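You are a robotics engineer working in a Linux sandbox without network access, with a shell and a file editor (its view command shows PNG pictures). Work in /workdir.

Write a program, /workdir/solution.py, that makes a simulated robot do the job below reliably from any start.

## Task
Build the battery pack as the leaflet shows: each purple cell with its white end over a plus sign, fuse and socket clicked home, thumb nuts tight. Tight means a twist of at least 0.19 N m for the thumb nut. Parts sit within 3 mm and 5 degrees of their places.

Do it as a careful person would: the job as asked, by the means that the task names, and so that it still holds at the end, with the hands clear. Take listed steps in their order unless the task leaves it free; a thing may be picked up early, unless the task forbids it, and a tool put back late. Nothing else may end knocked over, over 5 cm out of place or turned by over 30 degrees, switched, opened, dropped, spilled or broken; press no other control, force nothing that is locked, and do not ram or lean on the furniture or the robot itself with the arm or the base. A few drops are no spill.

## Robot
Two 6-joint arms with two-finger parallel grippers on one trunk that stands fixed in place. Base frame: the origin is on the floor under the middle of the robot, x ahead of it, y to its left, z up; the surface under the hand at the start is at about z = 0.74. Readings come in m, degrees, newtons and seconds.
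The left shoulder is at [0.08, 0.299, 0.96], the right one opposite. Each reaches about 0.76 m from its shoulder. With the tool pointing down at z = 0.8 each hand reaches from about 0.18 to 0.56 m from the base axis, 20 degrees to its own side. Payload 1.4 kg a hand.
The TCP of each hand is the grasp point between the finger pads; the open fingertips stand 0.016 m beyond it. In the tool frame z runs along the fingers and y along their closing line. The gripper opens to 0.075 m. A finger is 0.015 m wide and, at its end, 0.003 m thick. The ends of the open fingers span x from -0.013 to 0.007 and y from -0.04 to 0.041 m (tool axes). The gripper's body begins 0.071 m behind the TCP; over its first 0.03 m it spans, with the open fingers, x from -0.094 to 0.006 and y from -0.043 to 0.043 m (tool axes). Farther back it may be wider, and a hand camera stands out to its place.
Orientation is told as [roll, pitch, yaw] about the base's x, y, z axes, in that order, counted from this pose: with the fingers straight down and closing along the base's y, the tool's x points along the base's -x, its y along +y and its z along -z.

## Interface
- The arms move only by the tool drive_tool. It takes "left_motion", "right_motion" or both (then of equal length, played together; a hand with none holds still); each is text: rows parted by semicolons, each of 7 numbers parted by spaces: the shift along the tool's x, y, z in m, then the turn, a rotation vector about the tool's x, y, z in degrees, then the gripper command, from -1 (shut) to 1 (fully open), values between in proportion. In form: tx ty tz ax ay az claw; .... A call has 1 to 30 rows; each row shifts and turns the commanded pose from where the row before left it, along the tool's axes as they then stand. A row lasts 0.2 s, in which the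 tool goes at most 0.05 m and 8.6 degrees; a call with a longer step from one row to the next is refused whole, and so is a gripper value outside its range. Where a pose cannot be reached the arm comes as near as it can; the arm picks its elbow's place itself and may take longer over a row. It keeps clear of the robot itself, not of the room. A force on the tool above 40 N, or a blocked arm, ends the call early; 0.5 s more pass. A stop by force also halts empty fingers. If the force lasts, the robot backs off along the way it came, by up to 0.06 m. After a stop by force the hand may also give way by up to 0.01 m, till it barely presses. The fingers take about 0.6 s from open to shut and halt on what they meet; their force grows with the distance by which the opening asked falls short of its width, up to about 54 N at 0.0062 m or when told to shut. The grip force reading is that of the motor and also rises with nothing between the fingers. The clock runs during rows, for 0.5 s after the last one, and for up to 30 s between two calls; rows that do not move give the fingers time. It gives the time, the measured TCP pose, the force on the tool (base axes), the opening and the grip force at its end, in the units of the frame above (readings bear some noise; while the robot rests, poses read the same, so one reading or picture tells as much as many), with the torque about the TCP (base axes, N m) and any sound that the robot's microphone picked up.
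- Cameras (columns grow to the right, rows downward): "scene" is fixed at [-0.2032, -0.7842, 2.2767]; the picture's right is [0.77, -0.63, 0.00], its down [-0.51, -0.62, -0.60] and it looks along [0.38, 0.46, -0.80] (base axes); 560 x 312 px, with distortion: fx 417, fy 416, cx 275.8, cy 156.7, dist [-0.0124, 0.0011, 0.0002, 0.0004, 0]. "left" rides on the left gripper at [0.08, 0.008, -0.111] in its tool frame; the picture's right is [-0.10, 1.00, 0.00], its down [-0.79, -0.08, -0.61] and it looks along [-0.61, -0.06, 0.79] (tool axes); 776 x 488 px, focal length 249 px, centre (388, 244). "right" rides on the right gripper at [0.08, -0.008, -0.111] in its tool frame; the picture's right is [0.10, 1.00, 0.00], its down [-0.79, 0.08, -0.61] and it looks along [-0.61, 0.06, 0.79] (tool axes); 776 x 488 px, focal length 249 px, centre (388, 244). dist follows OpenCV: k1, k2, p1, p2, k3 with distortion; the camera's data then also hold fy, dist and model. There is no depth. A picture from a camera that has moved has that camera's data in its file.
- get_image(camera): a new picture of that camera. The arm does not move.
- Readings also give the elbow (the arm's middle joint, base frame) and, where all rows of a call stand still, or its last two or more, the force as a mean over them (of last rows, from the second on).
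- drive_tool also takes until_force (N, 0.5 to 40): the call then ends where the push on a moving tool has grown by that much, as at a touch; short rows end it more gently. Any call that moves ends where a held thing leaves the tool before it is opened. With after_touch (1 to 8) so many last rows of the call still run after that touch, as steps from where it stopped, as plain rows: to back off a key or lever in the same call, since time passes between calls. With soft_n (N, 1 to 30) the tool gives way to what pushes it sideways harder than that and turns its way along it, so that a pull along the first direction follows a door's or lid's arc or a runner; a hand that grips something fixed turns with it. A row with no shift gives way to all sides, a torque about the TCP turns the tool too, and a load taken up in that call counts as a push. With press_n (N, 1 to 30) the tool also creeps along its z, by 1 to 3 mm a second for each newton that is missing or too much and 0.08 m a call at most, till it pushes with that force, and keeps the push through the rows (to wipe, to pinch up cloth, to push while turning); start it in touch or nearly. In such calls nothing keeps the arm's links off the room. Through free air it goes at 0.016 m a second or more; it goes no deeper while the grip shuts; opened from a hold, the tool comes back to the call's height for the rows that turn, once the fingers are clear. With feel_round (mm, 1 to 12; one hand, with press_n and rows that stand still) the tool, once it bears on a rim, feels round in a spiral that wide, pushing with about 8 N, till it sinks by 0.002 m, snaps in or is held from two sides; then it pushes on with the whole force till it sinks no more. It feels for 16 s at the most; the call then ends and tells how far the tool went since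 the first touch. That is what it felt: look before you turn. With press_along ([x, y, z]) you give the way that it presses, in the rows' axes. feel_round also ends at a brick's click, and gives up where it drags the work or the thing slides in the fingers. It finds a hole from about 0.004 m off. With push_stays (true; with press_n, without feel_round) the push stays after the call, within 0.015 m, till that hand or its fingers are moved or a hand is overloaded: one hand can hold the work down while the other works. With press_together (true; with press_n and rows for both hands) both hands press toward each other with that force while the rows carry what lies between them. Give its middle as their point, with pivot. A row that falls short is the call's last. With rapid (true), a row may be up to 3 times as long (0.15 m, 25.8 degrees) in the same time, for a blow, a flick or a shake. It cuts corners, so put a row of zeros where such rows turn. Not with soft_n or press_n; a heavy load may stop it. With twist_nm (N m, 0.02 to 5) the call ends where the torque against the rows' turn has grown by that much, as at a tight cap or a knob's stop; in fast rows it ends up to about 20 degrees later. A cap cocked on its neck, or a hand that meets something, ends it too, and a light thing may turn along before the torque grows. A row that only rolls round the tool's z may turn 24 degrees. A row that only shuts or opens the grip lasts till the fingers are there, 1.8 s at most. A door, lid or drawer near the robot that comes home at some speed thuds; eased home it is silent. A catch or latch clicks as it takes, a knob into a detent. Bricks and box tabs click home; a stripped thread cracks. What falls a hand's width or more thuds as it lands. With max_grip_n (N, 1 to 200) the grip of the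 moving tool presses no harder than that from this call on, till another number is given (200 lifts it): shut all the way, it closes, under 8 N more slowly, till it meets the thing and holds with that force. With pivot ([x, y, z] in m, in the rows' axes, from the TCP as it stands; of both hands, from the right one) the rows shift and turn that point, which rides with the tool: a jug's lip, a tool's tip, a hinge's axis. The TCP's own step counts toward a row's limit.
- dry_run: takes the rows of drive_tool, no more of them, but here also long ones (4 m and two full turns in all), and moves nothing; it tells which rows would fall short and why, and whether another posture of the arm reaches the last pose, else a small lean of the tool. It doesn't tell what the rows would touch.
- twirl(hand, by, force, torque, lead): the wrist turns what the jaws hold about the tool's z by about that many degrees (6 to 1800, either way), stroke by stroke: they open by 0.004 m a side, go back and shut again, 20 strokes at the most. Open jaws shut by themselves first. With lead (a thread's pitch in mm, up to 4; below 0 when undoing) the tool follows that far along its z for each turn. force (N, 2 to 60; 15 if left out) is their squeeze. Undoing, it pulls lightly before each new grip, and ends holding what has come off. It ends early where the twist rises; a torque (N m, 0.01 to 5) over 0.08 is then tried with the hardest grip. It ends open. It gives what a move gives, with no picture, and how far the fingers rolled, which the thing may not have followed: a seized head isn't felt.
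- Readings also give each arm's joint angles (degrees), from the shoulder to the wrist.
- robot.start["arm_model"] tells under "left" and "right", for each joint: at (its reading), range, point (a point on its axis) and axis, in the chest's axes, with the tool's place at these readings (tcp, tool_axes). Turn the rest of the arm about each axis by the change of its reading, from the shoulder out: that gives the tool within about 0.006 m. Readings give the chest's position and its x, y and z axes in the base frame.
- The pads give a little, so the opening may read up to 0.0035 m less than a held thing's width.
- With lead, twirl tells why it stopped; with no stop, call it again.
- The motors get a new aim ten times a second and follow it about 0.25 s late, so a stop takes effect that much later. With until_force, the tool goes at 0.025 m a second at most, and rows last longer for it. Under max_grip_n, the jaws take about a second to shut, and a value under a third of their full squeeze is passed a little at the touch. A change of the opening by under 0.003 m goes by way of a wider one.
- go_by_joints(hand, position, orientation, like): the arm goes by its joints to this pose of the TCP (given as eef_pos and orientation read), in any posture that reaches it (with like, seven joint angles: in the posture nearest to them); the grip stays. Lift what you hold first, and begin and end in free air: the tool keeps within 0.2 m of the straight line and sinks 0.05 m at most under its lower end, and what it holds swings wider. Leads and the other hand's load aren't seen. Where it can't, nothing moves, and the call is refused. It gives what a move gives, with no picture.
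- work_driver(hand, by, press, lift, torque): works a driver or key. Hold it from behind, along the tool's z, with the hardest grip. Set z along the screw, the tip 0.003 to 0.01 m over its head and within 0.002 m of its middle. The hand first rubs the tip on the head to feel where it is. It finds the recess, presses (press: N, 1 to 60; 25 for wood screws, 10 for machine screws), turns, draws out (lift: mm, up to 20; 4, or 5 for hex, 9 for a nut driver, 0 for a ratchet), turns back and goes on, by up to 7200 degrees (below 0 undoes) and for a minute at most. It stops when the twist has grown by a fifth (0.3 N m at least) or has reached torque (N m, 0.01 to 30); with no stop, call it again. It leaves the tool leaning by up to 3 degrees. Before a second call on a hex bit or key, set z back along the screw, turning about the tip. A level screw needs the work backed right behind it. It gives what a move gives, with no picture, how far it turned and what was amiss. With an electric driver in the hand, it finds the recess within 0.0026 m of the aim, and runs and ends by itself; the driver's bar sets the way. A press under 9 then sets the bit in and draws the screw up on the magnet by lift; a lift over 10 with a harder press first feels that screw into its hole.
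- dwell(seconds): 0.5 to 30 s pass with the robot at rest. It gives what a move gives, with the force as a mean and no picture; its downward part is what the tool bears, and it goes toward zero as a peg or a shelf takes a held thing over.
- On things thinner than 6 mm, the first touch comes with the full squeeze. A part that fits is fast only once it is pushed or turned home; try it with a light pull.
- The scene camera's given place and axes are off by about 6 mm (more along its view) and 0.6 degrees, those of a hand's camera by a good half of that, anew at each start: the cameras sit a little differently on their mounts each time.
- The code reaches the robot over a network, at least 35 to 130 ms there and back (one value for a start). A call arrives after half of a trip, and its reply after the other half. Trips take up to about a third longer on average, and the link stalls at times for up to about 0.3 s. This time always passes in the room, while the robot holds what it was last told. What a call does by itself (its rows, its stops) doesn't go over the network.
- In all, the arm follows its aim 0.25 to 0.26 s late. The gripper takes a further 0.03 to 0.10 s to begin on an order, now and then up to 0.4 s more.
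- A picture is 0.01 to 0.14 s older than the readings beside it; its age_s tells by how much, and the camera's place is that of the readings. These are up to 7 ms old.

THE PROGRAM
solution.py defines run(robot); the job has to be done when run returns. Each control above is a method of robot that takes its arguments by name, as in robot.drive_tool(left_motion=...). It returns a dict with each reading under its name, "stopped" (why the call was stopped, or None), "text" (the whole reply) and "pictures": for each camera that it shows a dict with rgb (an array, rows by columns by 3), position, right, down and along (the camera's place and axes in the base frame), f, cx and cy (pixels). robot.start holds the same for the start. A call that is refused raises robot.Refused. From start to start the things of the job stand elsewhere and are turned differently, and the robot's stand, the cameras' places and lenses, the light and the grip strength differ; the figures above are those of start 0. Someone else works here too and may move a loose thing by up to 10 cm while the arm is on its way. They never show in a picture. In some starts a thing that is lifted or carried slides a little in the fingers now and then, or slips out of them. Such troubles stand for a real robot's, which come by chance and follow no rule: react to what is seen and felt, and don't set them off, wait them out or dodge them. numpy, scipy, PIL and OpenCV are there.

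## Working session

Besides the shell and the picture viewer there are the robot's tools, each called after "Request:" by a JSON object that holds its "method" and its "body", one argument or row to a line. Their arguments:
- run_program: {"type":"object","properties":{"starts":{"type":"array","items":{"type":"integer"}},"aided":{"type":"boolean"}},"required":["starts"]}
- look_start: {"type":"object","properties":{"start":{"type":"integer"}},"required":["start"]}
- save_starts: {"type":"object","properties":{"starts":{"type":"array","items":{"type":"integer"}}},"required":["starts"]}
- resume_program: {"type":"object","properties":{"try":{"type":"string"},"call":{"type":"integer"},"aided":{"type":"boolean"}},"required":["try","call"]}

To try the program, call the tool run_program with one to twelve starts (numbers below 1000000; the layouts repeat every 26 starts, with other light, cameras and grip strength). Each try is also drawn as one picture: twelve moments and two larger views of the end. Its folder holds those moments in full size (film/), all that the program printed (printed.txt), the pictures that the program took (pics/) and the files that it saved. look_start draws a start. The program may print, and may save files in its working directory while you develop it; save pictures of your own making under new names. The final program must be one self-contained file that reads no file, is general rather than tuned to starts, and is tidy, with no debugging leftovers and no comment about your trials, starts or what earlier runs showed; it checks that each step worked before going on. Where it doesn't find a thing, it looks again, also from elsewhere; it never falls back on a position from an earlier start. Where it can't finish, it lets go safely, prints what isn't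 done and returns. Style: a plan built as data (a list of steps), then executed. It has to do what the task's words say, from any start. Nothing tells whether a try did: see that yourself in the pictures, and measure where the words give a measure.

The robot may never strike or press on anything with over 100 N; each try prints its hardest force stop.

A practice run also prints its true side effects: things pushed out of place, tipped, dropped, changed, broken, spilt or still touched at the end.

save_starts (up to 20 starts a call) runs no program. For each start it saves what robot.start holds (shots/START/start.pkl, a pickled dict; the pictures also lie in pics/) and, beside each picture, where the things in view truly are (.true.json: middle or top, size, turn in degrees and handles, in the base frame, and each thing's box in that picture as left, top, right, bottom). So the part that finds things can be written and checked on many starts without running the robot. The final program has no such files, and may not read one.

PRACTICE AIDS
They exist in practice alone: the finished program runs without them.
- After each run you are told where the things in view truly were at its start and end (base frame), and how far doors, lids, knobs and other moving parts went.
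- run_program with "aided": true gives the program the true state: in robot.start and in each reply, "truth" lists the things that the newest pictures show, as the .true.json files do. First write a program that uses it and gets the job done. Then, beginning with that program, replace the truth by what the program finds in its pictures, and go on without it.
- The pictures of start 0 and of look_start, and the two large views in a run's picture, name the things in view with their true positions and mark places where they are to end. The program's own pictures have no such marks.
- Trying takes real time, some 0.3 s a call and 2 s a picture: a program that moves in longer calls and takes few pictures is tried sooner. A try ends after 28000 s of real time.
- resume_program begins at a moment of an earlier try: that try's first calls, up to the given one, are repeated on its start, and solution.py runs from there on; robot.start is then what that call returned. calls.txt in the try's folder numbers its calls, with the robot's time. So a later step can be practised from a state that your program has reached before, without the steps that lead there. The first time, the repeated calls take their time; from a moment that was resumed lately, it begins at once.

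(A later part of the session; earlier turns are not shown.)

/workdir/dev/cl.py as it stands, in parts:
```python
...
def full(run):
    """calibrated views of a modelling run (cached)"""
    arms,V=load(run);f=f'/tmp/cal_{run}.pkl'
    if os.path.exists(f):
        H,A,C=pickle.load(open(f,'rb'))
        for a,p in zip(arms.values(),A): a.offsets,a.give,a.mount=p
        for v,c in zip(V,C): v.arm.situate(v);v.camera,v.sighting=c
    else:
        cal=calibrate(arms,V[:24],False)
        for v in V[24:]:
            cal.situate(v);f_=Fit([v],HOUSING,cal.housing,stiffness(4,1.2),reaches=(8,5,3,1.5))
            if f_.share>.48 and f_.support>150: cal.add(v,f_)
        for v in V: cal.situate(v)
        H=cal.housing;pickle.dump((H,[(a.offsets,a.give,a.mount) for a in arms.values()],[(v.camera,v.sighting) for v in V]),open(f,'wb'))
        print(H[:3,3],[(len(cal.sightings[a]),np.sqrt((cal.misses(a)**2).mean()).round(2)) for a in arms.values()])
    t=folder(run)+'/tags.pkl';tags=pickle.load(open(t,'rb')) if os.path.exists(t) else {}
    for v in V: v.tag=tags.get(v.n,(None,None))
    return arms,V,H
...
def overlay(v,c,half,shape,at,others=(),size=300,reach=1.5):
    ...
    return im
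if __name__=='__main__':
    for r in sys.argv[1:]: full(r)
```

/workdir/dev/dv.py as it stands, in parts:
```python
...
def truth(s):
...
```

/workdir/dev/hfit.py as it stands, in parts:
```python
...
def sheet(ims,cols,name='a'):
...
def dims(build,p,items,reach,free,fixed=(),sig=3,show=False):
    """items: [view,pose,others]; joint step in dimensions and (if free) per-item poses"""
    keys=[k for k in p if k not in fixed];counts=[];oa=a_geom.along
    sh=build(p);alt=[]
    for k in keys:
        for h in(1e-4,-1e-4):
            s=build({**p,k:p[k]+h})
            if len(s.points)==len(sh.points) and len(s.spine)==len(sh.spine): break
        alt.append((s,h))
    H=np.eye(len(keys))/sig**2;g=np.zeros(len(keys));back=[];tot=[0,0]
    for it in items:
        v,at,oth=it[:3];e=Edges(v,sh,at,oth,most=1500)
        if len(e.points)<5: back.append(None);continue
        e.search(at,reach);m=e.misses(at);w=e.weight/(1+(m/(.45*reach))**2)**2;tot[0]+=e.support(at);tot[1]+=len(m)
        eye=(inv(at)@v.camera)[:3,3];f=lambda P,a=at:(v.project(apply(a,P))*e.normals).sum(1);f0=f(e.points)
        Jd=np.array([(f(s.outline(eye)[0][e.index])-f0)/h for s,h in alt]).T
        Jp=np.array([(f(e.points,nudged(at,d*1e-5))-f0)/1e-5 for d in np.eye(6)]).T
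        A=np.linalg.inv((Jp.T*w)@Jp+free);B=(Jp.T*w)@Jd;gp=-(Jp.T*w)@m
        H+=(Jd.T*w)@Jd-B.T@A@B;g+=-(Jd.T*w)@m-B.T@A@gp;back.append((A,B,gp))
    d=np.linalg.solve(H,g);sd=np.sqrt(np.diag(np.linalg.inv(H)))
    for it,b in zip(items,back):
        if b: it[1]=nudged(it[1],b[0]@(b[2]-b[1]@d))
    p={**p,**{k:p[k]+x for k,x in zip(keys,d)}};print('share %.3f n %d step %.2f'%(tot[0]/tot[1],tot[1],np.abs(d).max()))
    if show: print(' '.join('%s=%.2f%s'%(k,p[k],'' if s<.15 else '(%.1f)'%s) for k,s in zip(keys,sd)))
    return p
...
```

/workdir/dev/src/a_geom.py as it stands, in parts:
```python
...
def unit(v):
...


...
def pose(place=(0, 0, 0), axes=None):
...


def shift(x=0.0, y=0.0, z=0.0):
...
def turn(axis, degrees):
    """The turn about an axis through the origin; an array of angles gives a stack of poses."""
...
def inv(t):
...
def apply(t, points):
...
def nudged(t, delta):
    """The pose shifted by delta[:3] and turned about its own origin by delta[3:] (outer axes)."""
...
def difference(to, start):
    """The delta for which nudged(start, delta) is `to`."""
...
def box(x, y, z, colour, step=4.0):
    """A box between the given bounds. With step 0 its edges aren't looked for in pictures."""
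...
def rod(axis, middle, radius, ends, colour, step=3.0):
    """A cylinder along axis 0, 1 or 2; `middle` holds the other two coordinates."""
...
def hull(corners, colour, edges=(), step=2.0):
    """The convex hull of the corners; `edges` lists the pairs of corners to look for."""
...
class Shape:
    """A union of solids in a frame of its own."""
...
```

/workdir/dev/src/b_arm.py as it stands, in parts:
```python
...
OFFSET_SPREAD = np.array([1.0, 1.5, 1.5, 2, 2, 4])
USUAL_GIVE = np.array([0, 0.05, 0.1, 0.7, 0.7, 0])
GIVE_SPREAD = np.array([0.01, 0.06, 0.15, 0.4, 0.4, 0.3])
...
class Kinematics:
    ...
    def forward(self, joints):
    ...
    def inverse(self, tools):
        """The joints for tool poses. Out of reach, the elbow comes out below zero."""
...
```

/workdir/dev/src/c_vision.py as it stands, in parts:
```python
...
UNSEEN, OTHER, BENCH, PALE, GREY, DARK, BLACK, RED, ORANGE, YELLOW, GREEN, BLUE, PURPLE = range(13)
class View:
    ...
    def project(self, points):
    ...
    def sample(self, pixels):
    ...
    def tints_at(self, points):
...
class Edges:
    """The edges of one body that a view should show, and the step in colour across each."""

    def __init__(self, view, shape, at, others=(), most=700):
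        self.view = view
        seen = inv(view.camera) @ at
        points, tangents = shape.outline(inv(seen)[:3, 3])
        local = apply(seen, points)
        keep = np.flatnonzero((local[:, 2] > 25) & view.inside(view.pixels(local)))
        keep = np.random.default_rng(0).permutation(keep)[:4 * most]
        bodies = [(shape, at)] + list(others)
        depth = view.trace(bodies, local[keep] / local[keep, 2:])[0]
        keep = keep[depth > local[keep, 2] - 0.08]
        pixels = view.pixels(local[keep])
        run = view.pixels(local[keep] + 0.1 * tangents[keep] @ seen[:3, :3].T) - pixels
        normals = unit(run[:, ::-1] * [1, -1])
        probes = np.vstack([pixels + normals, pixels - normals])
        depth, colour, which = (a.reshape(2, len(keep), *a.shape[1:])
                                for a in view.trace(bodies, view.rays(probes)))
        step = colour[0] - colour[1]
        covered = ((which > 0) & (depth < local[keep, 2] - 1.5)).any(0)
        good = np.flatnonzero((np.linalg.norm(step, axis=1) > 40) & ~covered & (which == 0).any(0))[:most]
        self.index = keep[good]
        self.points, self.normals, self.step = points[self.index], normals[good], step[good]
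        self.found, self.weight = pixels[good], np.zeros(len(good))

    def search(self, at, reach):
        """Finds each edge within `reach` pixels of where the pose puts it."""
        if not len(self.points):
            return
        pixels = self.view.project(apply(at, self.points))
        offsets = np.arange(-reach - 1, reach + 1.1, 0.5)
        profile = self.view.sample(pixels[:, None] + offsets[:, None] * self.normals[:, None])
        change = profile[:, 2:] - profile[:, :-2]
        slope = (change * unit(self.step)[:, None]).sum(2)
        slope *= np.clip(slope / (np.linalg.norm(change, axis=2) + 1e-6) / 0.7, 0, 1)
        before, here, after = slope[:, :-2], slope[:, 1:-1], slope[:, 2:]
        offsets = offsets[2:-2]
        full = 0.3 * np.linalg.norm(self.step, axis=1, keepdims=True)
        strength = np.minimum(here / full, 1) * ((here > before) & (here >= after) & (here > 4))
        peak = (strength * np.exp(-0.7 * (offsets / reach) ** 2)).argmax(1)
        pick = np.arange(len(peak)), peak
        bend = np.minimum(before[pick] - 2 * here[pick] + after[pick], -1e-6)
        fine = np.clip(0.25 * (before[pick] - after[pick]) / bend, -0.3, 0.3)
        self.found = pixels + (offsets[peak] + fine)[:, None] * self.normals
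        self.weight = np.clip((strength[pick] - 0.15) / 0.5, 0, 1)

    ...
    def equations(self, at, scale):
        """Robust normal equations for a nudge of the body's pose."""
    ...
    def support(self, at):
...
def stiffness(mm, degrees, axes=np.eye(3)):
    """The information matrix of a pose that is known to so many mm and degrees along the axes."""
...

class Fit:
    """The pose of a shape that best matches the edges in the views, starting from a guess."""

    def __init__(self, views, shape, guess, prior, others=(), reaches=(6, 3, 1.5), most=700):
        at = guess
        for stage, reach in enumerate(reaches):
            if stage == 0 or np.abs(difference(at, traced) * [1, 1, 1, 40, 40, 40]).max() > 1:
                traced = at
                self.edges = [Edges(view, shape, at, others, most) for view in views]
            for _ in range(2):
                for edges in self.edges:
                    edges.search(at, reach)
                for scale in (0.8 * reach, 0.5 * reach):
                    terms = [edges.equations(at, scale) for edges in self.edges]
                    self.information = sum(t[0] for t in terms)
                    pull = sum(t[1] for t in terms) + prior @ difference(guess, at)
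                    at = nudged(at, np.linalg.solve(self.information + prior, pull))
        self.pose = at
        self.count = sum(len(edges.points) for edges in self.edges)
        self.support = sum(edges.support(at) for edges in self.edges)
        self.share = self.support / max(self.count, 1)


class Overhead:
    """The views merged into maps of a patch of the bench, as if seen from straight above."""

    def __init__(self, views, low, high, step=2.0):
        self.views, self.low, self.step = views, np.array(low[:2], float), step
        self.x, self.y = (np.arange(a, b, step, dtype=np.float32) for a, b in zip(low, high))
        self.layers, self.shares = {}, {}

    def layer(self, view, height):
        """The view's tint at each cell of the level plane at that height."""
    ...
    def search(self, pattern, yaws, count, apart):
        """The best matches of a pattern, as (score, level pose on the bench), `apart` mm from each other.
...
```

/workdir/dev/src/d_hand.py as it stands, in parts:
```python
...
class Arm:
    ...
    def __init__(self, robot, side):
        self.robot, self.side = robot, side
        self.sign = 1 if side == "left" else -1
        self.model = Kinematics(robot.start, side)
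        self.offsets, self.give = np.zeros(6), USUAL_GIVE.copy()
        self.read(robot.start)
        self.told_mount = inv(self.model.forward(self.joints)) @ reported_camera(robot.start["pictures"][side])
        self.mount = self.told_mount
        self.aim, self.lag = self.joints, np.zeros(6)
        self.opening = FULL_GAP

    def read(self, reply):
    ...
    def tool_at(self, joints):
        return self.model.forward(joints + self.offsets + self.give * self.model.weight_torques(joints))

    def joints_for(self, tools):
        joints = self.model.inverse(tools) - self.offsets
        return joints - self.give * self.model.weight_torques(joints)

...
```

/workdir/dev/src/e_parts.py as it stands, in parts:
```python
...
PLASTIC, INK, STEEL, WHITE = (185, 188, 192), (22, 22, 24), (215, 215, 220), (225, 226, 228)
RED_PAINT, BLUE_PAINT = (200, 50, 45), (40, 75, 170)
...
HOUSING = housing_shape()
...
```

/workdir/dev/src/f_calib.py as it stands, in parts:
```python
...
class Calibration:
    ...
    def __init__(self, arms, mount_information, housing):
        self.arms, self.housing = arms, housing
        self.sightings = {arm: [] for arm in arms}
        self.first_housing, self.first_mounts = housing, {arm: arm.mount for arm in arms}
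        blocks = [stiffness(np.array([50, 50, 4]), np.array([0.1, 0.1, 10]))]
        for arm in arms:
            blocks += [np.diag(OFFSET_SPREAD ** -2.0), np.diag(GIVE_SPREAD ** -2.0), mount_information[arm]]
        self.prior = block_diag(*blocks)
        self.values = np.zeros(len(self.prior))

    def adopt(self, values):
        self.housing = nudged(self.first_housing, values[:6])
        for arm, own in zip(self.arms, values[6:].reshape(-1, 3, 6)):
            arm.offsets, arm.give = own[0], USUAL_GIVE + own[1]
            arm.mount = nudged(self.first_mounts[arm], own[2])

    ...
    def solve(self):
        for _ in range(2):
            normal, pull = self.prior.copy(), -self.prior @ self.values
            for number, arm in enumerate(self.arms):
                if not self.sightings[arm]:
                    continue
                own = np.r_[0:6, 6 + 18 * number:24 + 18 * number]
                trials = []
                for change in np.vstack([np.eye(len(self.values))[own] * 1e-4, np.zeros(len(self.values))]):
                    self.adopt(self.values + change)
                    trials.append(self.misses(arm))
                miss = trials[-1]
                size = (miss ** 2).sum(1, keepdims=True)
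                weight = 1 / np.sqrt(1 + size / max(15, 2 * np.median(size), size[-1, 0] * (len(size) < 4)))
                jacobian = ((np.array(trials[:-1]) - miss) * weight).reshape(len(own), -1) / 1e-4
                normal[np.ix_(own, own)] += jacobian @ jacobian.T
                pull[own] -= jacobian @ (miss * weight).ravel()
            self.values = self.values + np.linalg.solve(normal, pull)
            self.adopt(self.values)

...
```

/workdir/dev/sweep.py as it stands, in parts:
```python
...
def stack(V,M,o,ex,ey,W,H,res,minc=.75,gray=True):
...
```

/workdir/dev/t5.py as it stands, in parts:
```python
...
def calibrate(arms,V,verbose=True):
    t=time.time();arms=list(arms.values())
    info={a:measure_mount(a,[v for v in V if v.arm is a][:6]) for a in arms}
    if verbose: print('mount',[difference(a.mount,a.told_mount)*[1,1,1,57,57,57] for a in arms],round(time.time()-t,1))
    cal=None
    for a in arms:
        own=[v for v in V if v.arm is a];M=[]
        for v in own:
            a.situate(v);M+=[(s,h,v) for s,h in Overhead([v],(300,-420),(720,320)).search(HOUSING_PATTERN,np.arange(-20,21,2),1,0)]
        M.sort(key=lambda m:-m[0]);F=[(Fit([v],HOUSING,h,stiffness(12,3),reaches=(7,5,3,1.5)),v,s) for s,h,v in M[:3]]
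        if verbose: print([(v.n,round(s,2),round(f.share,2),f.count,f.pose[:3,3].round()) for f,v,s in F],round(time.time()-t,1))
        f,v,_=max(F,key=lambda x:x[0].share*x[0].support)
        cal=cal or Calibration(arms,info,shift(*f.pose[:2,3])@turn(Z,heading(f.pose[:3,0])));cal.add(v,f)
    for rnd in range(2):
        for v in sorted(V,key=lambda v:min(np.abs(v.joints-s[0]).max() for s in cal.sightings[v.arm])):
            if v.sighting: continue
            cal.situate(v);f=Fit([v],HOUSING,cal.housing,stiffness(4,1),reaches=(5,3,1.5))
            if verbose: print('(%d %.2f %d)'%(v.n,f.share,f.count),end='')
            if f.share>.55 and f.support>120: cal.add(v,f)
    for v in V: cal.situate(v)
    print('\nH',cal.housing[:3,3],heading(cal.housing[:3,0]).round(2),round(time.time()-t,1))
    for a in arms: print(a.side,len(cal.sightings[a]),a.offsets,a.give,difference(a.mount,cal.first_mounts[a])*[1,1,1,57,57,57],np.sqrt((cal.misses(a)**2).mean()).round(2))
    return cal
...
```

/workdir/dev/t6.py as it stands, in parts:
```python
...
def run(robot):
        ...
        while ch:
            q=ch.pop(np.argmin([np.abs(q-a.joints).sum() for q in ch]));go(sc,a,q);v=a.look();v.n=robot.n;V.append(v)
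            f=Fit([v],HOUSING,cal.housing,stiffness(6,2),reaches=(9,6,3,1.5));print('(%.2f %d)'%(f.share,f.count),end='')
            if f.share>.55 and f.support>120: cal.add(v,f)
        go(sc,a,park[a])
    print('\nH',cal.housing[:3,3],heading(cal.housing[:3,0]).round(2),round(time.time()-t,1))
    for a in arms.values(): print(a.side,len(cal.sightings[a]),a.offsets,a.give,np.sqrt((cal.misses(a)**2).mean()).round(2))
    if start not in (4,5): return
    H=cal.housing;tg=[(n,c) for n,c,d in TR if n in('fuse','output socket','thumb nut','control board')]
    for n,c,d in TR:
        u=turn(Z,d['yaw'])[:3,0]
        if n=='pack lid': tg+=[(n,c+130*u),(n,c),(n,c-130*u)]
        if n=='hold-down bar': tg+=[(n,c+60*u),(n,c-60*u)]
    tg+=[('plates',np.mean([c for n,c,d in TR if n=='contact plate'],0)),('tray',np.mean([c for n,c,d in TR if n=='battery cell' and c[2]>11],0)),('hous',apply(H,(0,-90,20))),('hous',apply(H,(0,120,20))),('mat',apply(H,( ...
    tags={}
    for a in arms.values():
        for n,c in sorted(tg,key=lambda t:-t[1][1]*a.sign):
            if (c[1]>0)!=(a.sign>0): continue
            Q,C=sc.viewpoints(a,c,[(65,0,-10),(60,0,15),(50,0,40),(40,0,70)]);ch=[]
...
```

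```bash
cd /workdir/dev; python - <<'E'
p='src/c_vision.py';s=open(p).read()
a=s.index('class Fit:');b=s.index('class Overhead:')
s=s[:a]+'''class Fit:
    """The pose of a shape that best matches the edges in the views, starting from a guess.

    Where there are several views, each may see the shape a little off, as its camera is."""

    def __init__(self, views, shape, guess, prior, others=(), reaches=(6, 3, 1.5), most=700):
        at, own = guess, [guess] * len(views)
        tie = stiffness(1.3, 0.3) if len(views) > 1 else stiffness(0.003, 0.001)
        for stage, reach in enumerate(reaches):
            if stage == 0 or np.abs(difference(at, traced) * [1, 1, 1, 40, 40, 40]).max() > 1:
                traced = at
                self.edges = [Edges(view, shape, seen, others, most) for view, seen in zip(views, own)]
            for _ in range(2):
                for edges, seen in zip(self.edges, own):
                    edges.search(seen, reach)
                for scale in (0.8 * reach, 0.5 * reach):
                    terms = [edges.equations(seen, scale) for edges, seen in zip(self.edges, own)]
                    normals, pulls = np.array([t[0] for t in terms]), np.array([t[1] for t in terms])[..., None]
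                    gaps = difference(np.array(own), at)[..., None]
                    gains = np.linalg.inv(normals + tie)
                    self.information = (tie @ gains @ normals).sum(0)
                    pull = (tie @ gains @ (pulls + normals @ gaps)).sum(0)[:, 0] + prior @ difference(guess, at)
                    step = np.linalg.solve(self.information + prior, pull)
                    steps = gains @ (pulls + tie @ (step[:, None] - gaps))
                    at, own = nudged(at, step), [nudged(seen, delta[:, 0]) for seen, delta in zip(own, steps)]
        self.pose, self.own = at, own
        self.count = sum(len(edges.points) for edges in self.edges)
        self.support = sum(edges.support(seen) for edges, seen in zip(self.edges, own))
        self.share = self.support / max(self.count, 1)


'''+s[b:]
# silhouettes: take the colour behind the edge from the picture
s=s.replace('''        step = colour[0] - colour[1]
        covered''','''        if len(keep):
            behind = view.sample(np.stack([pixels + margin * normals, pixels - margin * normals]))
            colour = np.where(which[..., None] < 0, behind, colour)
        step = colour[0] - colour[1]
        covered''').replace("def __init__(self, view, shape, at, others=(), most=700):","def __init__(self, view, shape, at, others=(), most=700, margin=3.0):")
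s=s.replace("[Edges(view, shape, seen, others, most) for view","[Edges(view, shape, seen, others, most, reach + 1) for view")
s=s.replace("good = np.flatnonzero((np.linalg.norm(step, axis=1) > 40) & ~covered & (which == 0).any(0))[:most]","plain = (np.linalg.norm(step, axis=1) > 40) | (which < 0).any(0)\n        good = np.flatnonzero(plain & ~covered & (which == 0).any(0))[:most]")
s=s.replace("full = 0.3 * np.linalg.norm(self.step, axis=1, keepdims=True)","full = 0.3 * np.maximum(np.linalg.norm(self.step, axis=1, keepdims=True), 30)")
open(p,'w').write(s)
p='src/d_hand.py';s=open(p).read()
s=s.replace("self.offsets, self.give = np.zeros(6), USUAL_GIVE.copy()","self.offsets, self.give, self.base = np.zeros(6), USUAL_GIVE, np.eye(4)")
s=s.replace("return self.model.forward(joints + self.offsets","return self.base @ self.model.forward(joints + self.offsets").replace("joints = self.model.inverse(tools) - self.offsets","joints = self.model.inverse(inv(self.base) @ tools) - self.offsets")
open(p,'w').write(s)
p='src/f_calib.py';s=open(p).read()
s=s.replace("stiffness(np.array([50, 50, 4]), np.array([0.1, 0.1, 10]))","stiffness(np.array([50, 50, 0.01]), np.array([0.001, 0.001, 10]))")
s=s.replace("blocks += [np.diag(OFFSET_SPREAD ** -2.0), np.diag(GIVE_SPREAD ** -2.0), mount_information[arm]]","blocks += [np.diag(OFFSET_SPREAD ** -2.0), np.diag(GIVE_SPREAD ** -2.0), mount_information[arm],\n                       stiffness(np.array([1.5, 1.5, 5]), np.array([0.3, 0.3, 0.01]))]")
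s=s.replace("reshape(-1, 3, 6)","reshape(-1, 4, 6)").replace("own[2])\n","own[2])\n            arm.base = nudged(shift(*arm.model.foot), own[3]) @ shift(*-arm.model.foot)\n").replace("6 + 18 * number:24 + 18 * number","6 + 24 * number:30 + 24 * number")
open(p,'w').write(s)
s=open('cl.py').read().replace("a.offsets,a.give,a.mount","a.offsets,a.give,a.mount,a.base");open('cl.py','w').write(s)
s=open('t5.py').read().replace("difference(a.mount,cal.first_mounts[a])*[1,1,1,57,57,57]","difference(a.base@shift(*a.model.foot),shift(*a.model.foot))*[1,1,1,57,57,57]");open('t5.py','w').write(s)
E
rm /tmp/cal_*; export OMP_NUM_THREADS=1 OPENBLAS_NUM_THREADS=1; (python cl.py 015_start4 > /tmp/o4 & python cl.py 015_start5 >/tmp/o5; wait); cat /tmp/o4 /tmp/o5
cat > pm.py <<'E'
from cl import *
from types import SimpleNamespace as NS
PUR,ORA,YEL,BRASS,GRN,SLATE=(135,70,190),(220,100,30),(205,175,25),(150,115,25),(50,115,65),(58,62,70)
def cell(p): return [rod(0,(0,0),p.r,(-p.l,p.c),PUR),rod(0,(0,0),p.r2,(p.c,p.l),WHITE),rod(0,(0,0),p.d,(-p.l,-p.l-.1),INK)]
def plate(p,red):
    S=[box((-p.t,p.t),(-p.l,p.l),(-p.h,p.h),RED_PAINT if red else BLUE_PAINT)]
    for y in((-p.ty,0,p.ty) if red else (-p.ty,p.ty)): S+=[box((-p.t-.1,p.t+.1),(y-p.tw,y+p.tw),(0,p.h+.1),STEEL,3)]
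    for a,b in(((-p.b1,-p.b0),(-p.b2,p.b2),(p.b0,p.b1)) if red else((-p.b1,-p.b0),(p.b0,p.b1))): S+=[box((-p.t-.15,p.t+.15),(a,b),(p.z0,p.z1),STEEL)]
    return S
def bar(p): return [box((-p.w,p.w),(-p.l,p.l),(-p.h,p.h),SLATE)]
def fuse(p): return [box((-p.w,p.w),(-p.t,p.t),(p.z0,p.h),ORA,2)]+[box((s*p.b0,s*p.b1),(-p.bt,p.bt),(-p.h2,p.z0),STEEL,2) for s in(1,-1)]
def socket(p): return [box((-p.t,p.t),(-p.w,p.w),(-p.h,p.h),YEL,2),hull([(x,y,z) for z in(p.h-1,p.h+.1) for x,y in((p.x0,0),(p.x1,p.y1),(p.x1,-p.y1))],INK,[(3,4),(4,5),(5,3)],1.5)]+[rod(0,(s*p.hy,p.hz),p.hr,(-p.t,-p.t-.1),INK) for s in(1,-1)]
def nut(p): return [rod(2,(0,0),p.r,(p.z0,p.h),BRASS,2),rod(2,(0,0),p.r2,(-p.h,p.z0),BRASS,2),rod(2,(0,0),p.r3,(p.h,p.h+.1),(50,30,5),1.5)]
def board(p):
    z=-10+p.t
    return [box((-p.w,p.w),(-p.l,p.l),(-10,z),GRN,3),box((p.x0,p.x1),(-p.hl,p.hl),(z,p.h),STEEL,2)]+[rod(2,(p.hx,s*p.hy),p.hr,(z,z+.1),(60,80,100),1.5) for s in(1,-1)]+[box((a,b),(c,d),(z,z+p.ct),INK,2) for a,b,c,d in((p.a0,p.a1,p.a2,p.a3),(p.c0,p.c1,p.c2,p.c3),(p.d0,p.d1,p.c2,p.c3),(p.e0,p.e1,p.e2,p.e3))]
def lid(p):
    return [box((-p.hw,p.hw),(-p.hl,p.hl),(p.z1,p.h),INK,3)]+[r for x in(1,-1) for y in(1,-1) for r in(rod(2,(x*p.sx,y*p.sy),p.r,(p.z0,p.z2),WHITE,1.5),rod(2,(x*p.sx,y*p.sy),p.ri,(p.z2,p.z2+.1),(120,145,170),1.5))]
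M={'battery cell':(cell,dict(r=9.2,r2=9.2,l=32.5,c=20.5,d=6),[turn(Z,90),turn(Z,-90)]),
 'red':(lambda p:plate(p,1),dict(t=2.5,l=89.5,h=16,ty=67,tw=4,b0=47,b1=86,b2=42,z0=-14,z1=1),[turn(Z,90)]),
 'blue':(lambda p:plate(p,0),dict(t=2.5,l=89.5,h=16,ty=44,tw=4,b0=2.5,b1=86,z0=-14,z1=1),[turn(Z,90)]),
 'hold-down bar':(bar,dict(w=10,l=96,h=7),[turn(Z,90)]),
 'fuse':(fuse,dict(w=13,t=4.5,z0=-3,h=15,h2=15,b0=3.7,b1=10.5,bt=.8),[turn(Z,a)@turn(X,90) for a in(0,90,180,270)]),
 'output socket':(socket,dict(t=8,w=11,h=16,x0=-5.5,x1=4,y1=5.5,hy=3.7,hz=-6,hr=2),[turn(Z,90),turn(Z,-90)]),
 'thumb nut':(nut,dict(r=13,r2=7,r3=3.2,z0=-2.5,h=7.5),[np.eye(4)]),
 'control board':(board,dict(w=19,l=32,t=1.6,x0=-11,x1=9,hl=12,h=10,hx=13,hy=26,hr=2.7,ct=1.5,a0=-14,a1=-4,a2=17,a3=27,c0=-14,c1=-8,c2=-25,c3=-19,d0=-5,d1=1,e0=0,e1=4,e2=17,e3=23),[turn(Z,90),turn(Z,-90)]),
 'pack lid':(lid,dict(hw=7,hl=48,z1=-3,h=19,sx=27.2,sy=144,r=8,ri=4.3,z0=-6,z2=-3),[turn(Z,90)])}
def toH(s,H):
    "truth to calibrated frame, roughly"
    return {4:shift(*H[:2,3])@turn(Z,1.4)@shift(-560,130,0),5:shift(0,0,0)}[s]
def model(name,D,show):
    build,p,ors=M[name];B=lambda p:Shape(build(NS(**p)));objs=[]
    for s,(arms,V,H) in D.items():
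        T=[t for t in truth(s) if t[0]==name.replace('red','contact plate').replace('blue','contact plate')]
        if name in('red','blue'): T=[sorted(T,key=lambda t:t[1][0])[name=='blue']]
        for n,c,d in T[:4]:
            W=[v for v in V if v.tints_at(c)!=UNSEEN and v.camera[2,3]>c[2]+40];W.sort(key=lambda v:np.linalg.norm(v.camera[:3,3]-c)+100*(v.tag[0] is None));W=W[:12 if name=='pack lid' else 7];oth=[(HOUSING,H)];sh=B(p)
            F=[Fit(W,sh,toH(s,H)@shift(*c)@turn(Z,d['yaw'])@o,stiffness(6,3),oth,(12,8,5,3,1.5),200) for o in ors];f=max(F,key=lambda f:f.share)
            print(s,'%.2f'%f.share,'truth',c,d['yaw'],'fit',f.pose[:3,3],(difference(f.pose,turn(Z,d['yaw'])@ors[F.index(f)])[3:]*57.3).round(1));objs.append([W,f,oth])
    for r in(3,2.5,2,1.5,1.4):
        items=[[v,o[1].pose if 0 else at,o[2]] for o in objs for v,at in zip(o[0],o[1].own)]
        p=dims(B,p,items,r,stiffness(.6,.2),show=r==1.4,sig=1.5)
        for o in objs: o[1]=Fit(o[0],B(p),o[1].pose,stiffness(6,3),o[2],(3,1.5),200)
    return [overlay(o[0][k],o[1].pose[:3,3]+(o[1].pose[:3,1]*130*np.sign((inv(o[1].pose)@o[0][k].camera)[1,3]) if name=='pack lid' else 0),show,B(p),o[1].own[k],o[2],360) for o in(objs[0],objs[-1]) for k in(0,3)]
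if __name__=='__main__':
    D={s:full('015_start%d'%s) for s in(4,5)};ims=[]
    for a in sys.argv[2:]:
        n,h=a.split(':');n=[k for k in M if n in k][0];print('==',n);ims+=model(n,D,(float(h),float(h)*.67))
    sheet(ims,4,sys.argv[1])
E
sed -i "s/;print('share %.3f n %d step %.2f'%(tot\[0\]\/tot\[1\],tot\[1\],np.abs(d).max()))/\n    if show: print('share %.3f n %d step %.2f'%(tot[0]\/tot[1],tot[1],np.abs(d).max()))/" hfit.py
(python pm.py a cell:45 fuse:28 socket:32 nut:24 board:45 > /tmp/o4 2>&1 & python pm.py b red:100 blue:100 bar:100 lid:55 >/tmp/o5 2>&1; wait); cat /tmp/o4 /tmp/o5
```

```text
H [ 569.5  -121.16   -0.  ] 1.69 18.7
left 9 [ 1.64  1.53 -0.4   2.87  1.03  1.07] [ 0.   -0.01  0.14  0.97  0.81  0.  ] [ 0.76  2.03  1.27  0.32 -1.    0.  ] 0.89
right 12 [ 1.81  1.51 -0.88 -1.06  0.75 -3.1 ] [0.   0.02 0.08 0.42 0.9  0.  ] [-0.75 -2.06  5.85  0.09 -0.66  0.  ] 0.95
[ 566.55 -121.88    0.  ] [(21, np.float64(1.25)), (54, np.float64(1.36))]

H [412.76  20.37  -0.  ] 0.52 17.2
left 9 [ 0.74  0.41  0.46  1.03 -0.15  0.38] [ 0.    0.02  0.09  0.71  0.75 -0.  ] [ 0.36  0.55  4.65 -0.03 -0.35  0.  ] 0.94
right 9 [ 0.9   1.2  -0.32  0.69  0.29 -5.06] [0.   0.01 0.06 0.63 0.83 0.  ] [-0.36 -0.55  3.16 -0.07 -0.78  0.  ] 0.95
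[411.26  19.56   0.  ] [(37, np.float64(1.25)), (48, np.float64(1.16))]
== battery cell
4 0.49 truth [475. 242.  13.] -90.0 fit [471.32 252.15   8.77] [-1.9 -0.3  0.7]
4 0.41 truth [475. 200.  13.] -90.0 fit [471.36 207.56  11.08] [-2.6  2.7  0.6]
4 0.48 truth [475. 158.  13.] -90.0 fit [472.3  165.1   11.37] [-3.7  0.7  1.2]
4 0.68 truth [666. -81.   9.] 45.0 fit [664.6  -66.86   6.76] [ 1.  -0.   2.2]
5 0.39 truth [321. 379.  13.] -82.0 fit [317.51 381.59   9.85] [-0.3  0.5  0.8]
5 0.30 truth [326. 338.  13.] -82.0 fit [323.44 339.45  11.64] [-0.5  3.1  0.9]
5 0.46 truth [332. 296.  13.] -82.0 fit [329.64 299.5   10.34] [-4.6 -0.5  0.2]
5 0.31 truth [335.  96.   9.] -163.0 fit [330.66  98.79   7.8 ] [ 2.   0.3 -2.6]
share 0.438 n 4574 step 0.07
r=9.32 r2=9.33 l=32.62 c=19.93 d=6.60
== fuse
4 0.59 truth [ 601. -603.    4.] 116.0 fit [ 614.05 -596.78   -0.38] [-2.8 -1.3  0.5]
5 0.40 truth [ 438. -271.   10.] -15.0 fit [ 434.93 -271.2     8.13] [-1.2 -0.2 -6.4]
share 0.675 n 1478 step 0.08
w=13.15 t=3.92 z0=-3.91(0.2) h=14.94(0.2) h2=15.00(0.2) b0=2.89 b1=10.34 bt=0.66
== output socket
4 0.54 truth [ 583. -462.   22.] -49.0 fit [ 591.6  -452.1    21.92] [-0.6 -0.1  0.6]
5 0.78 truth [ 456. -392.   22.] -22.0 fit [ 452.56 -391.82   19.55] [ 0.1 -0.6  0.6]
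share 0.818 n 1643 step 0.04
t=8.07 w=11.15 h=15.70 x0=-6.10(0.2) x1=4.01 y1=6.05 hy=3.84 hz=-6.17 hr=2.43
== thumb nut
4 0.57 truth [ 663. -534.    7.] -66.0 fit [ 675.52 -523.05    3.13] [0.1 1.8 2. ]
5 0.58 truth [ 396. -184.    8.] 125.0 fit [ 392.22 -184.13    4.95] [-3.2  1.1  5.8]
share 0.614 n 1221 step 0.10
r=12.85 r2=6.41(0.3) r3=3.34 z0=-1.94(0.2) h=7.59
== control board
4 0.20 truth [ 357. -491.   10.] -81.0 fit [ 372.   -487.31    8.08] [0.2 1.4 1.9]
5 0.30 truth [ 176. -157.   10.] 80.0 fit [ 176.15 -158.7    10.46] [ 0.6 -0.7  0. ]
share 0.261 n 3087 step 0.12
w=18.95 l=31.98 t=1.45 x0=-11.08 x1=8.87 hl=11.95 h=9.40 hx=14.31(0.2) hy=25.99(0.4) hr=4.33(0.2) ct=1.68(0.2) a0=-14.10(0.4) a1=-4.02(0.2) a2=17.63 a3=27.14(0.3) c0=-13.26(0.5) c1=-8.49 c2=-24.86(0.2) c3=-19.03 d0=-4.36(0.2) d1=1.71(0.7) e0=0.56 e1=3.76(0.4) e2=17.70 e3=23.61(0.2)
== red
4 0.57 truth [651. 167.  21.] -61.0 fit [642.42 182.51  19.09] [ 0.9 -1.4  1.8]
5 0.31 truth [488. 329.  21.] -95.0 fit [484.11 333.04  21.54] [ -1.6 -10.   -0.7]
share 0.530 n 3599 step 0.19
t=2.68 l=89.97 h=15.82 ty=66.84 tw=4.21 b0=47.49 b1=86.40 b2=41.74 z0=-13.15(0.2) z1=0.12
== blue
4 0.54 truth [690. 189.  21.] -61.0 fit [680.33 205.21  18.97] [ 0.5 -0.8  1.8]
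5 0.56 truth [532. 325.  21.] -95.0 fit [523.27 330.73  19.06] [-0.1 -3.1  0.3]
share 0.618 n 3614 step 0.02
t=2.59 l=89.54 h=16.15 ty=44.35 tw=4.20 b0=2.82(0.2) b1=85.96(0.2) z0=-12.93 z1=0.70
== hold-down bar
4 0.68 truth [ 412. -454.    7.] -88.0 fit [ 421.08 -450.73    5.61] [ 0.4 -2.2  1.8]
5 0.79 truth [ 252. -315.    7.] -98.0 fit [ 248.43 -316.96    5.56] [ 0.1 -1.1  0.7]
share 0.892 n 1308 step 0.05
w=9.99 l=96.48(0.2) h=6.76
== pack lid
4 0.34 truth [ 419. -144.   19.] -72.0 fit [ 421.16 -140.31   18.67] [-0.3  0.2  1.7]
5 0.30 truth [258.  17.  19.] -90.0 fit [253.93  17.61  17.92] [ 0.4 -0.1  0.3]
share 0.617 n 5631 step 0.13
hw=7.12 hl=48.80 z1=-2.17(0.2) h=18.00 sx=27.19 sy=143.99 r=7.13 ri=3.62 z0=-6.47(0.2) z2=-2.95
```

View /workdir/v/a.png

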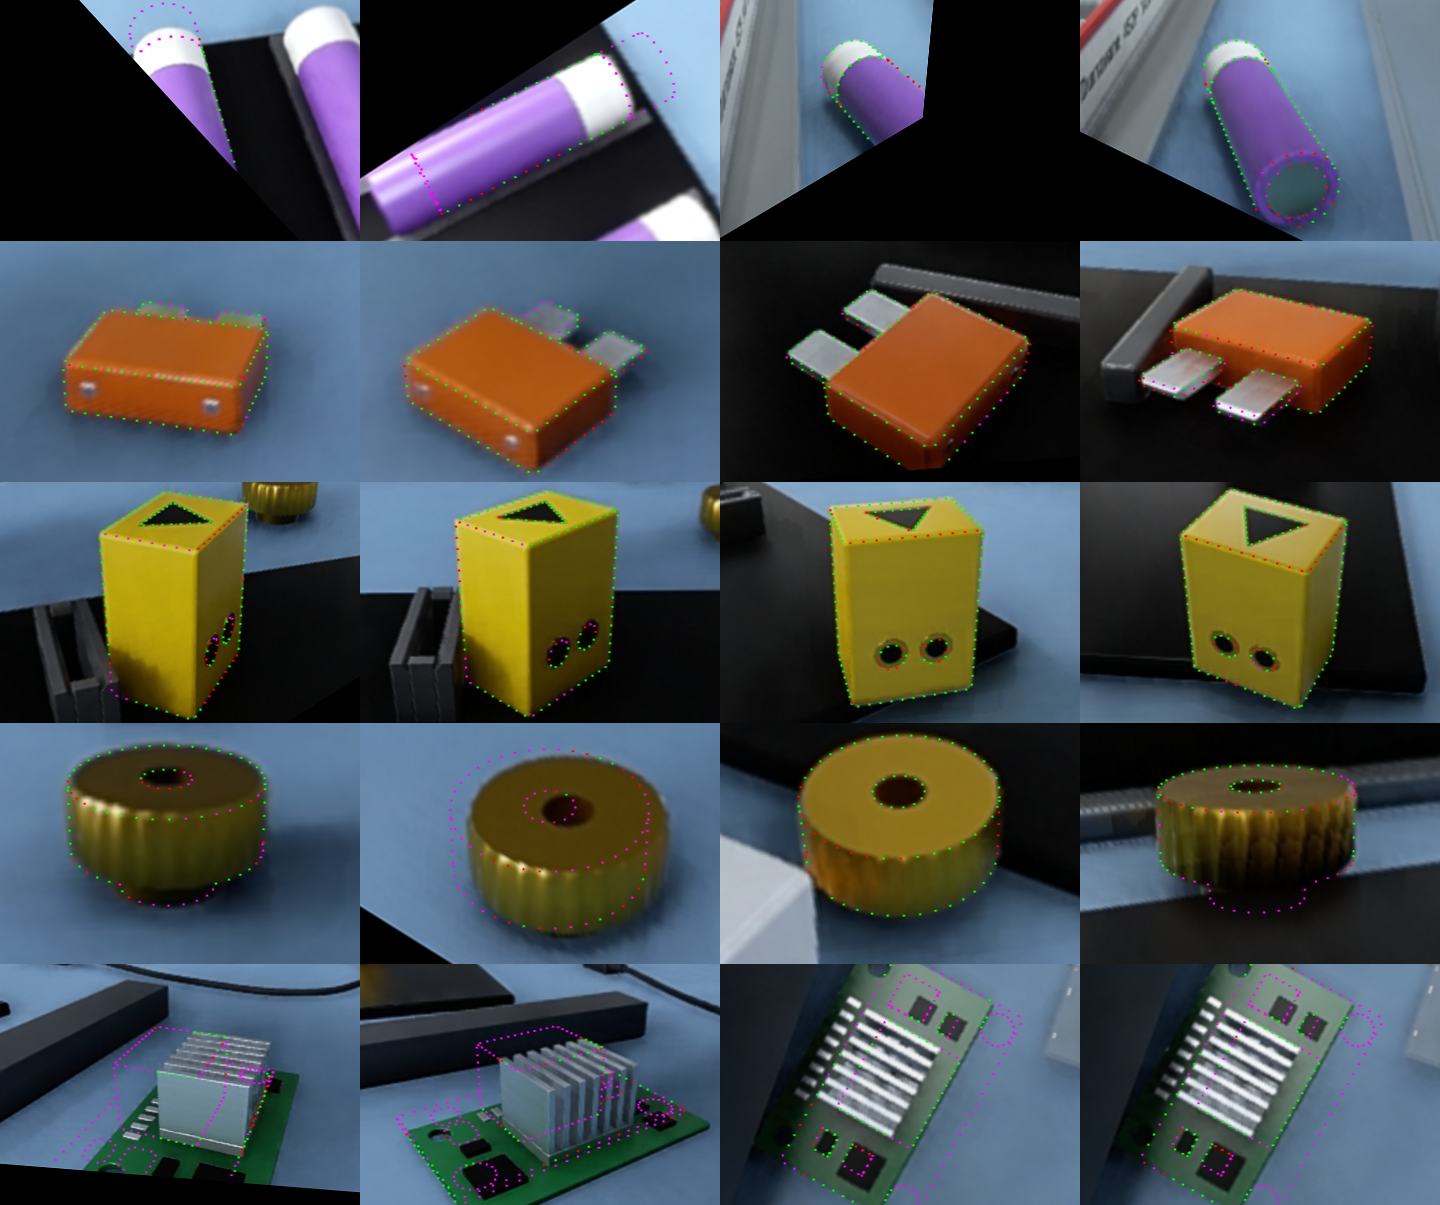

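View /workdir/v/b.png

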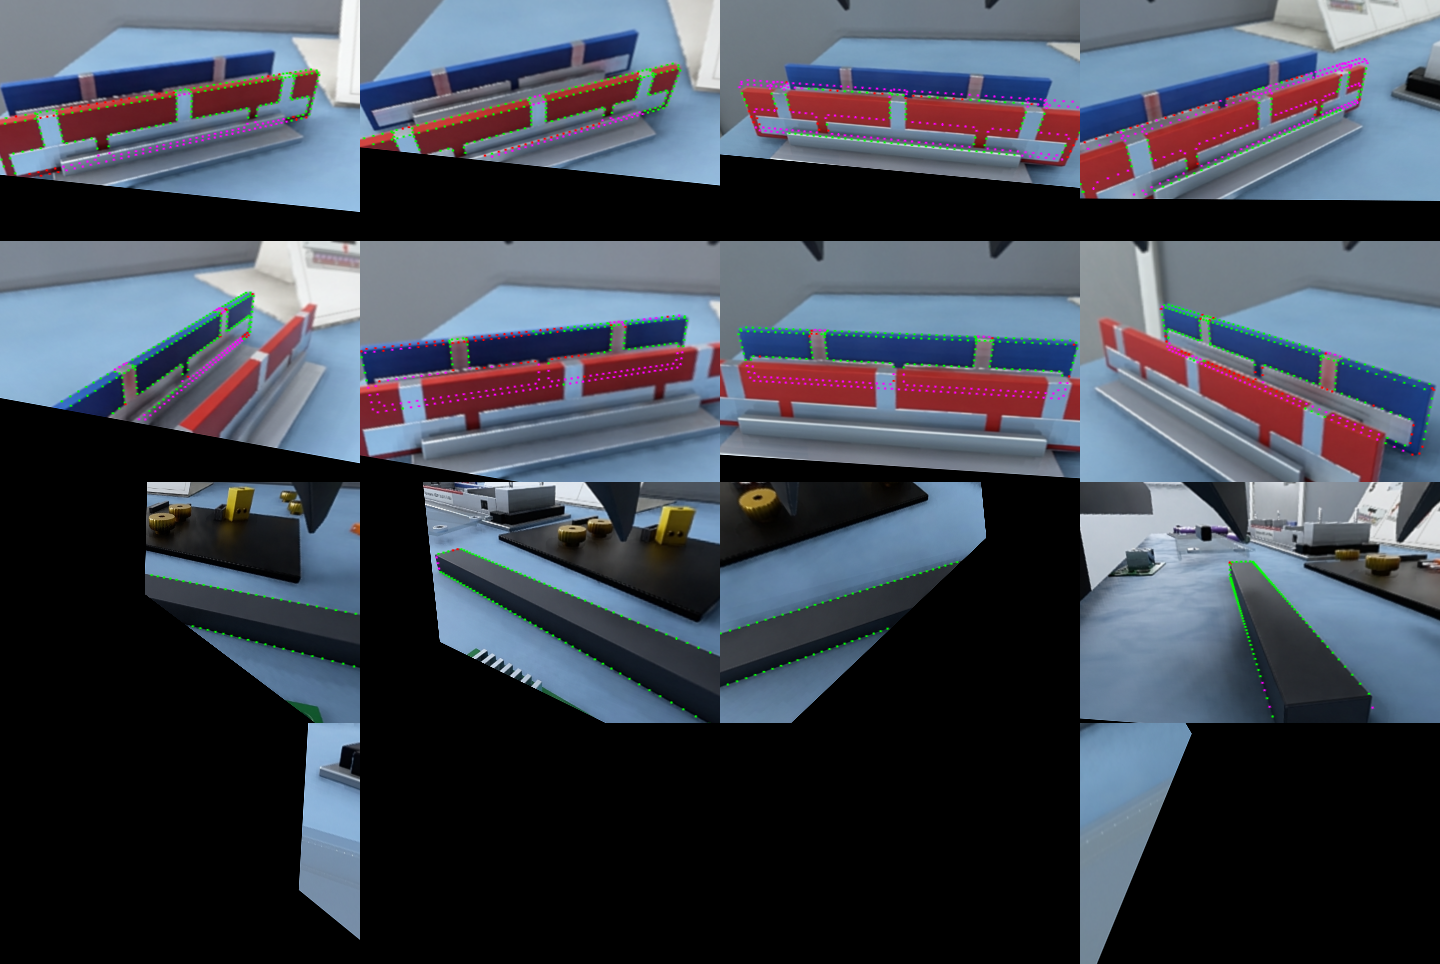

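```bash
cd /workdir/dev; cat > q.py <<'E'
from cl import *
D={s:full('015_start%d'%s) for s in(4,5)}
def ortho(V,c,yaw,hx,hy,sc,tick,gam=1,k=0):
    """x up, y left; single best view"""
    c=np.array(c,float);A=shift(*c)@turn(Z,yaw)
    x=np.arange(hx,-hx,-1/sc);y=np.arange(hy,-hy,-1/sc);P=apply(A,np.stack([*np.meshgrid(x,y,indexing='ij'),np.zeros((len(x),len(y)))],-1))
    W=[v for v in V if (v.tints_at(P[::20,::20])!=UNSEEN).mean()>.93];W.sort(key=lambda v:np.linalg.norm(v.camera[:3,3]-c)/unit(v.camera[:3,3]-c)[2]**3);v=W[k]
    px=v.project(P).astype('f');im=cv2.remap(v.rgb,px[...,0],px[...,1],cv2.INTER_CUBIC);im=(255*(im/255)**gam).astype('u1');print((inv(A)@v.camera)[:3,3].round())
    for t in np.arange(-(hy//tick)*tick,hy,tick): u=int((hy-t)*sc);cv2.line(im,(u,0),(u,6),(255,255,0));cv2.putText(im,str(int(t)),(u-8,17),0,.33,(255,255,0))
    for t in np.arange(-(hx//tick)*tick,hx,tick): u=int((hx-t)*sc);cv2.line(im,(0,u),(6,u),(255,255,0));cv2.putText(im,str(int(t)),(8,u+3),0,.33,(255,255,0))
    return im
V=D[5][1];V4=D[4][1]
ims=[ortho(V,(172,-158,0),170,26,40,8,10),ortho(V4,(366,-487,0),9+1.7,26,40,8,10),ortho(V,(420,-280,4),0,83,128,2.5,20,.5),ortho(V,(284,313,2),8.5,104,128,2.5,20,.5),ortho(V,(505,331,3),-4.5,65,128,2.5,20),ortho(V4,(575,-390,4),1.7,83,128,2.5,20,.5)]
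sheet(ims,2)
E
python q.py
```

```text
[ -9.   8. 162.]
[-39.  -8. 160.]
[-120.  -30.  297.]
[-106.  -72.  315.]
[-155.   70.  282.]
[-173.  -95.  241.]
```

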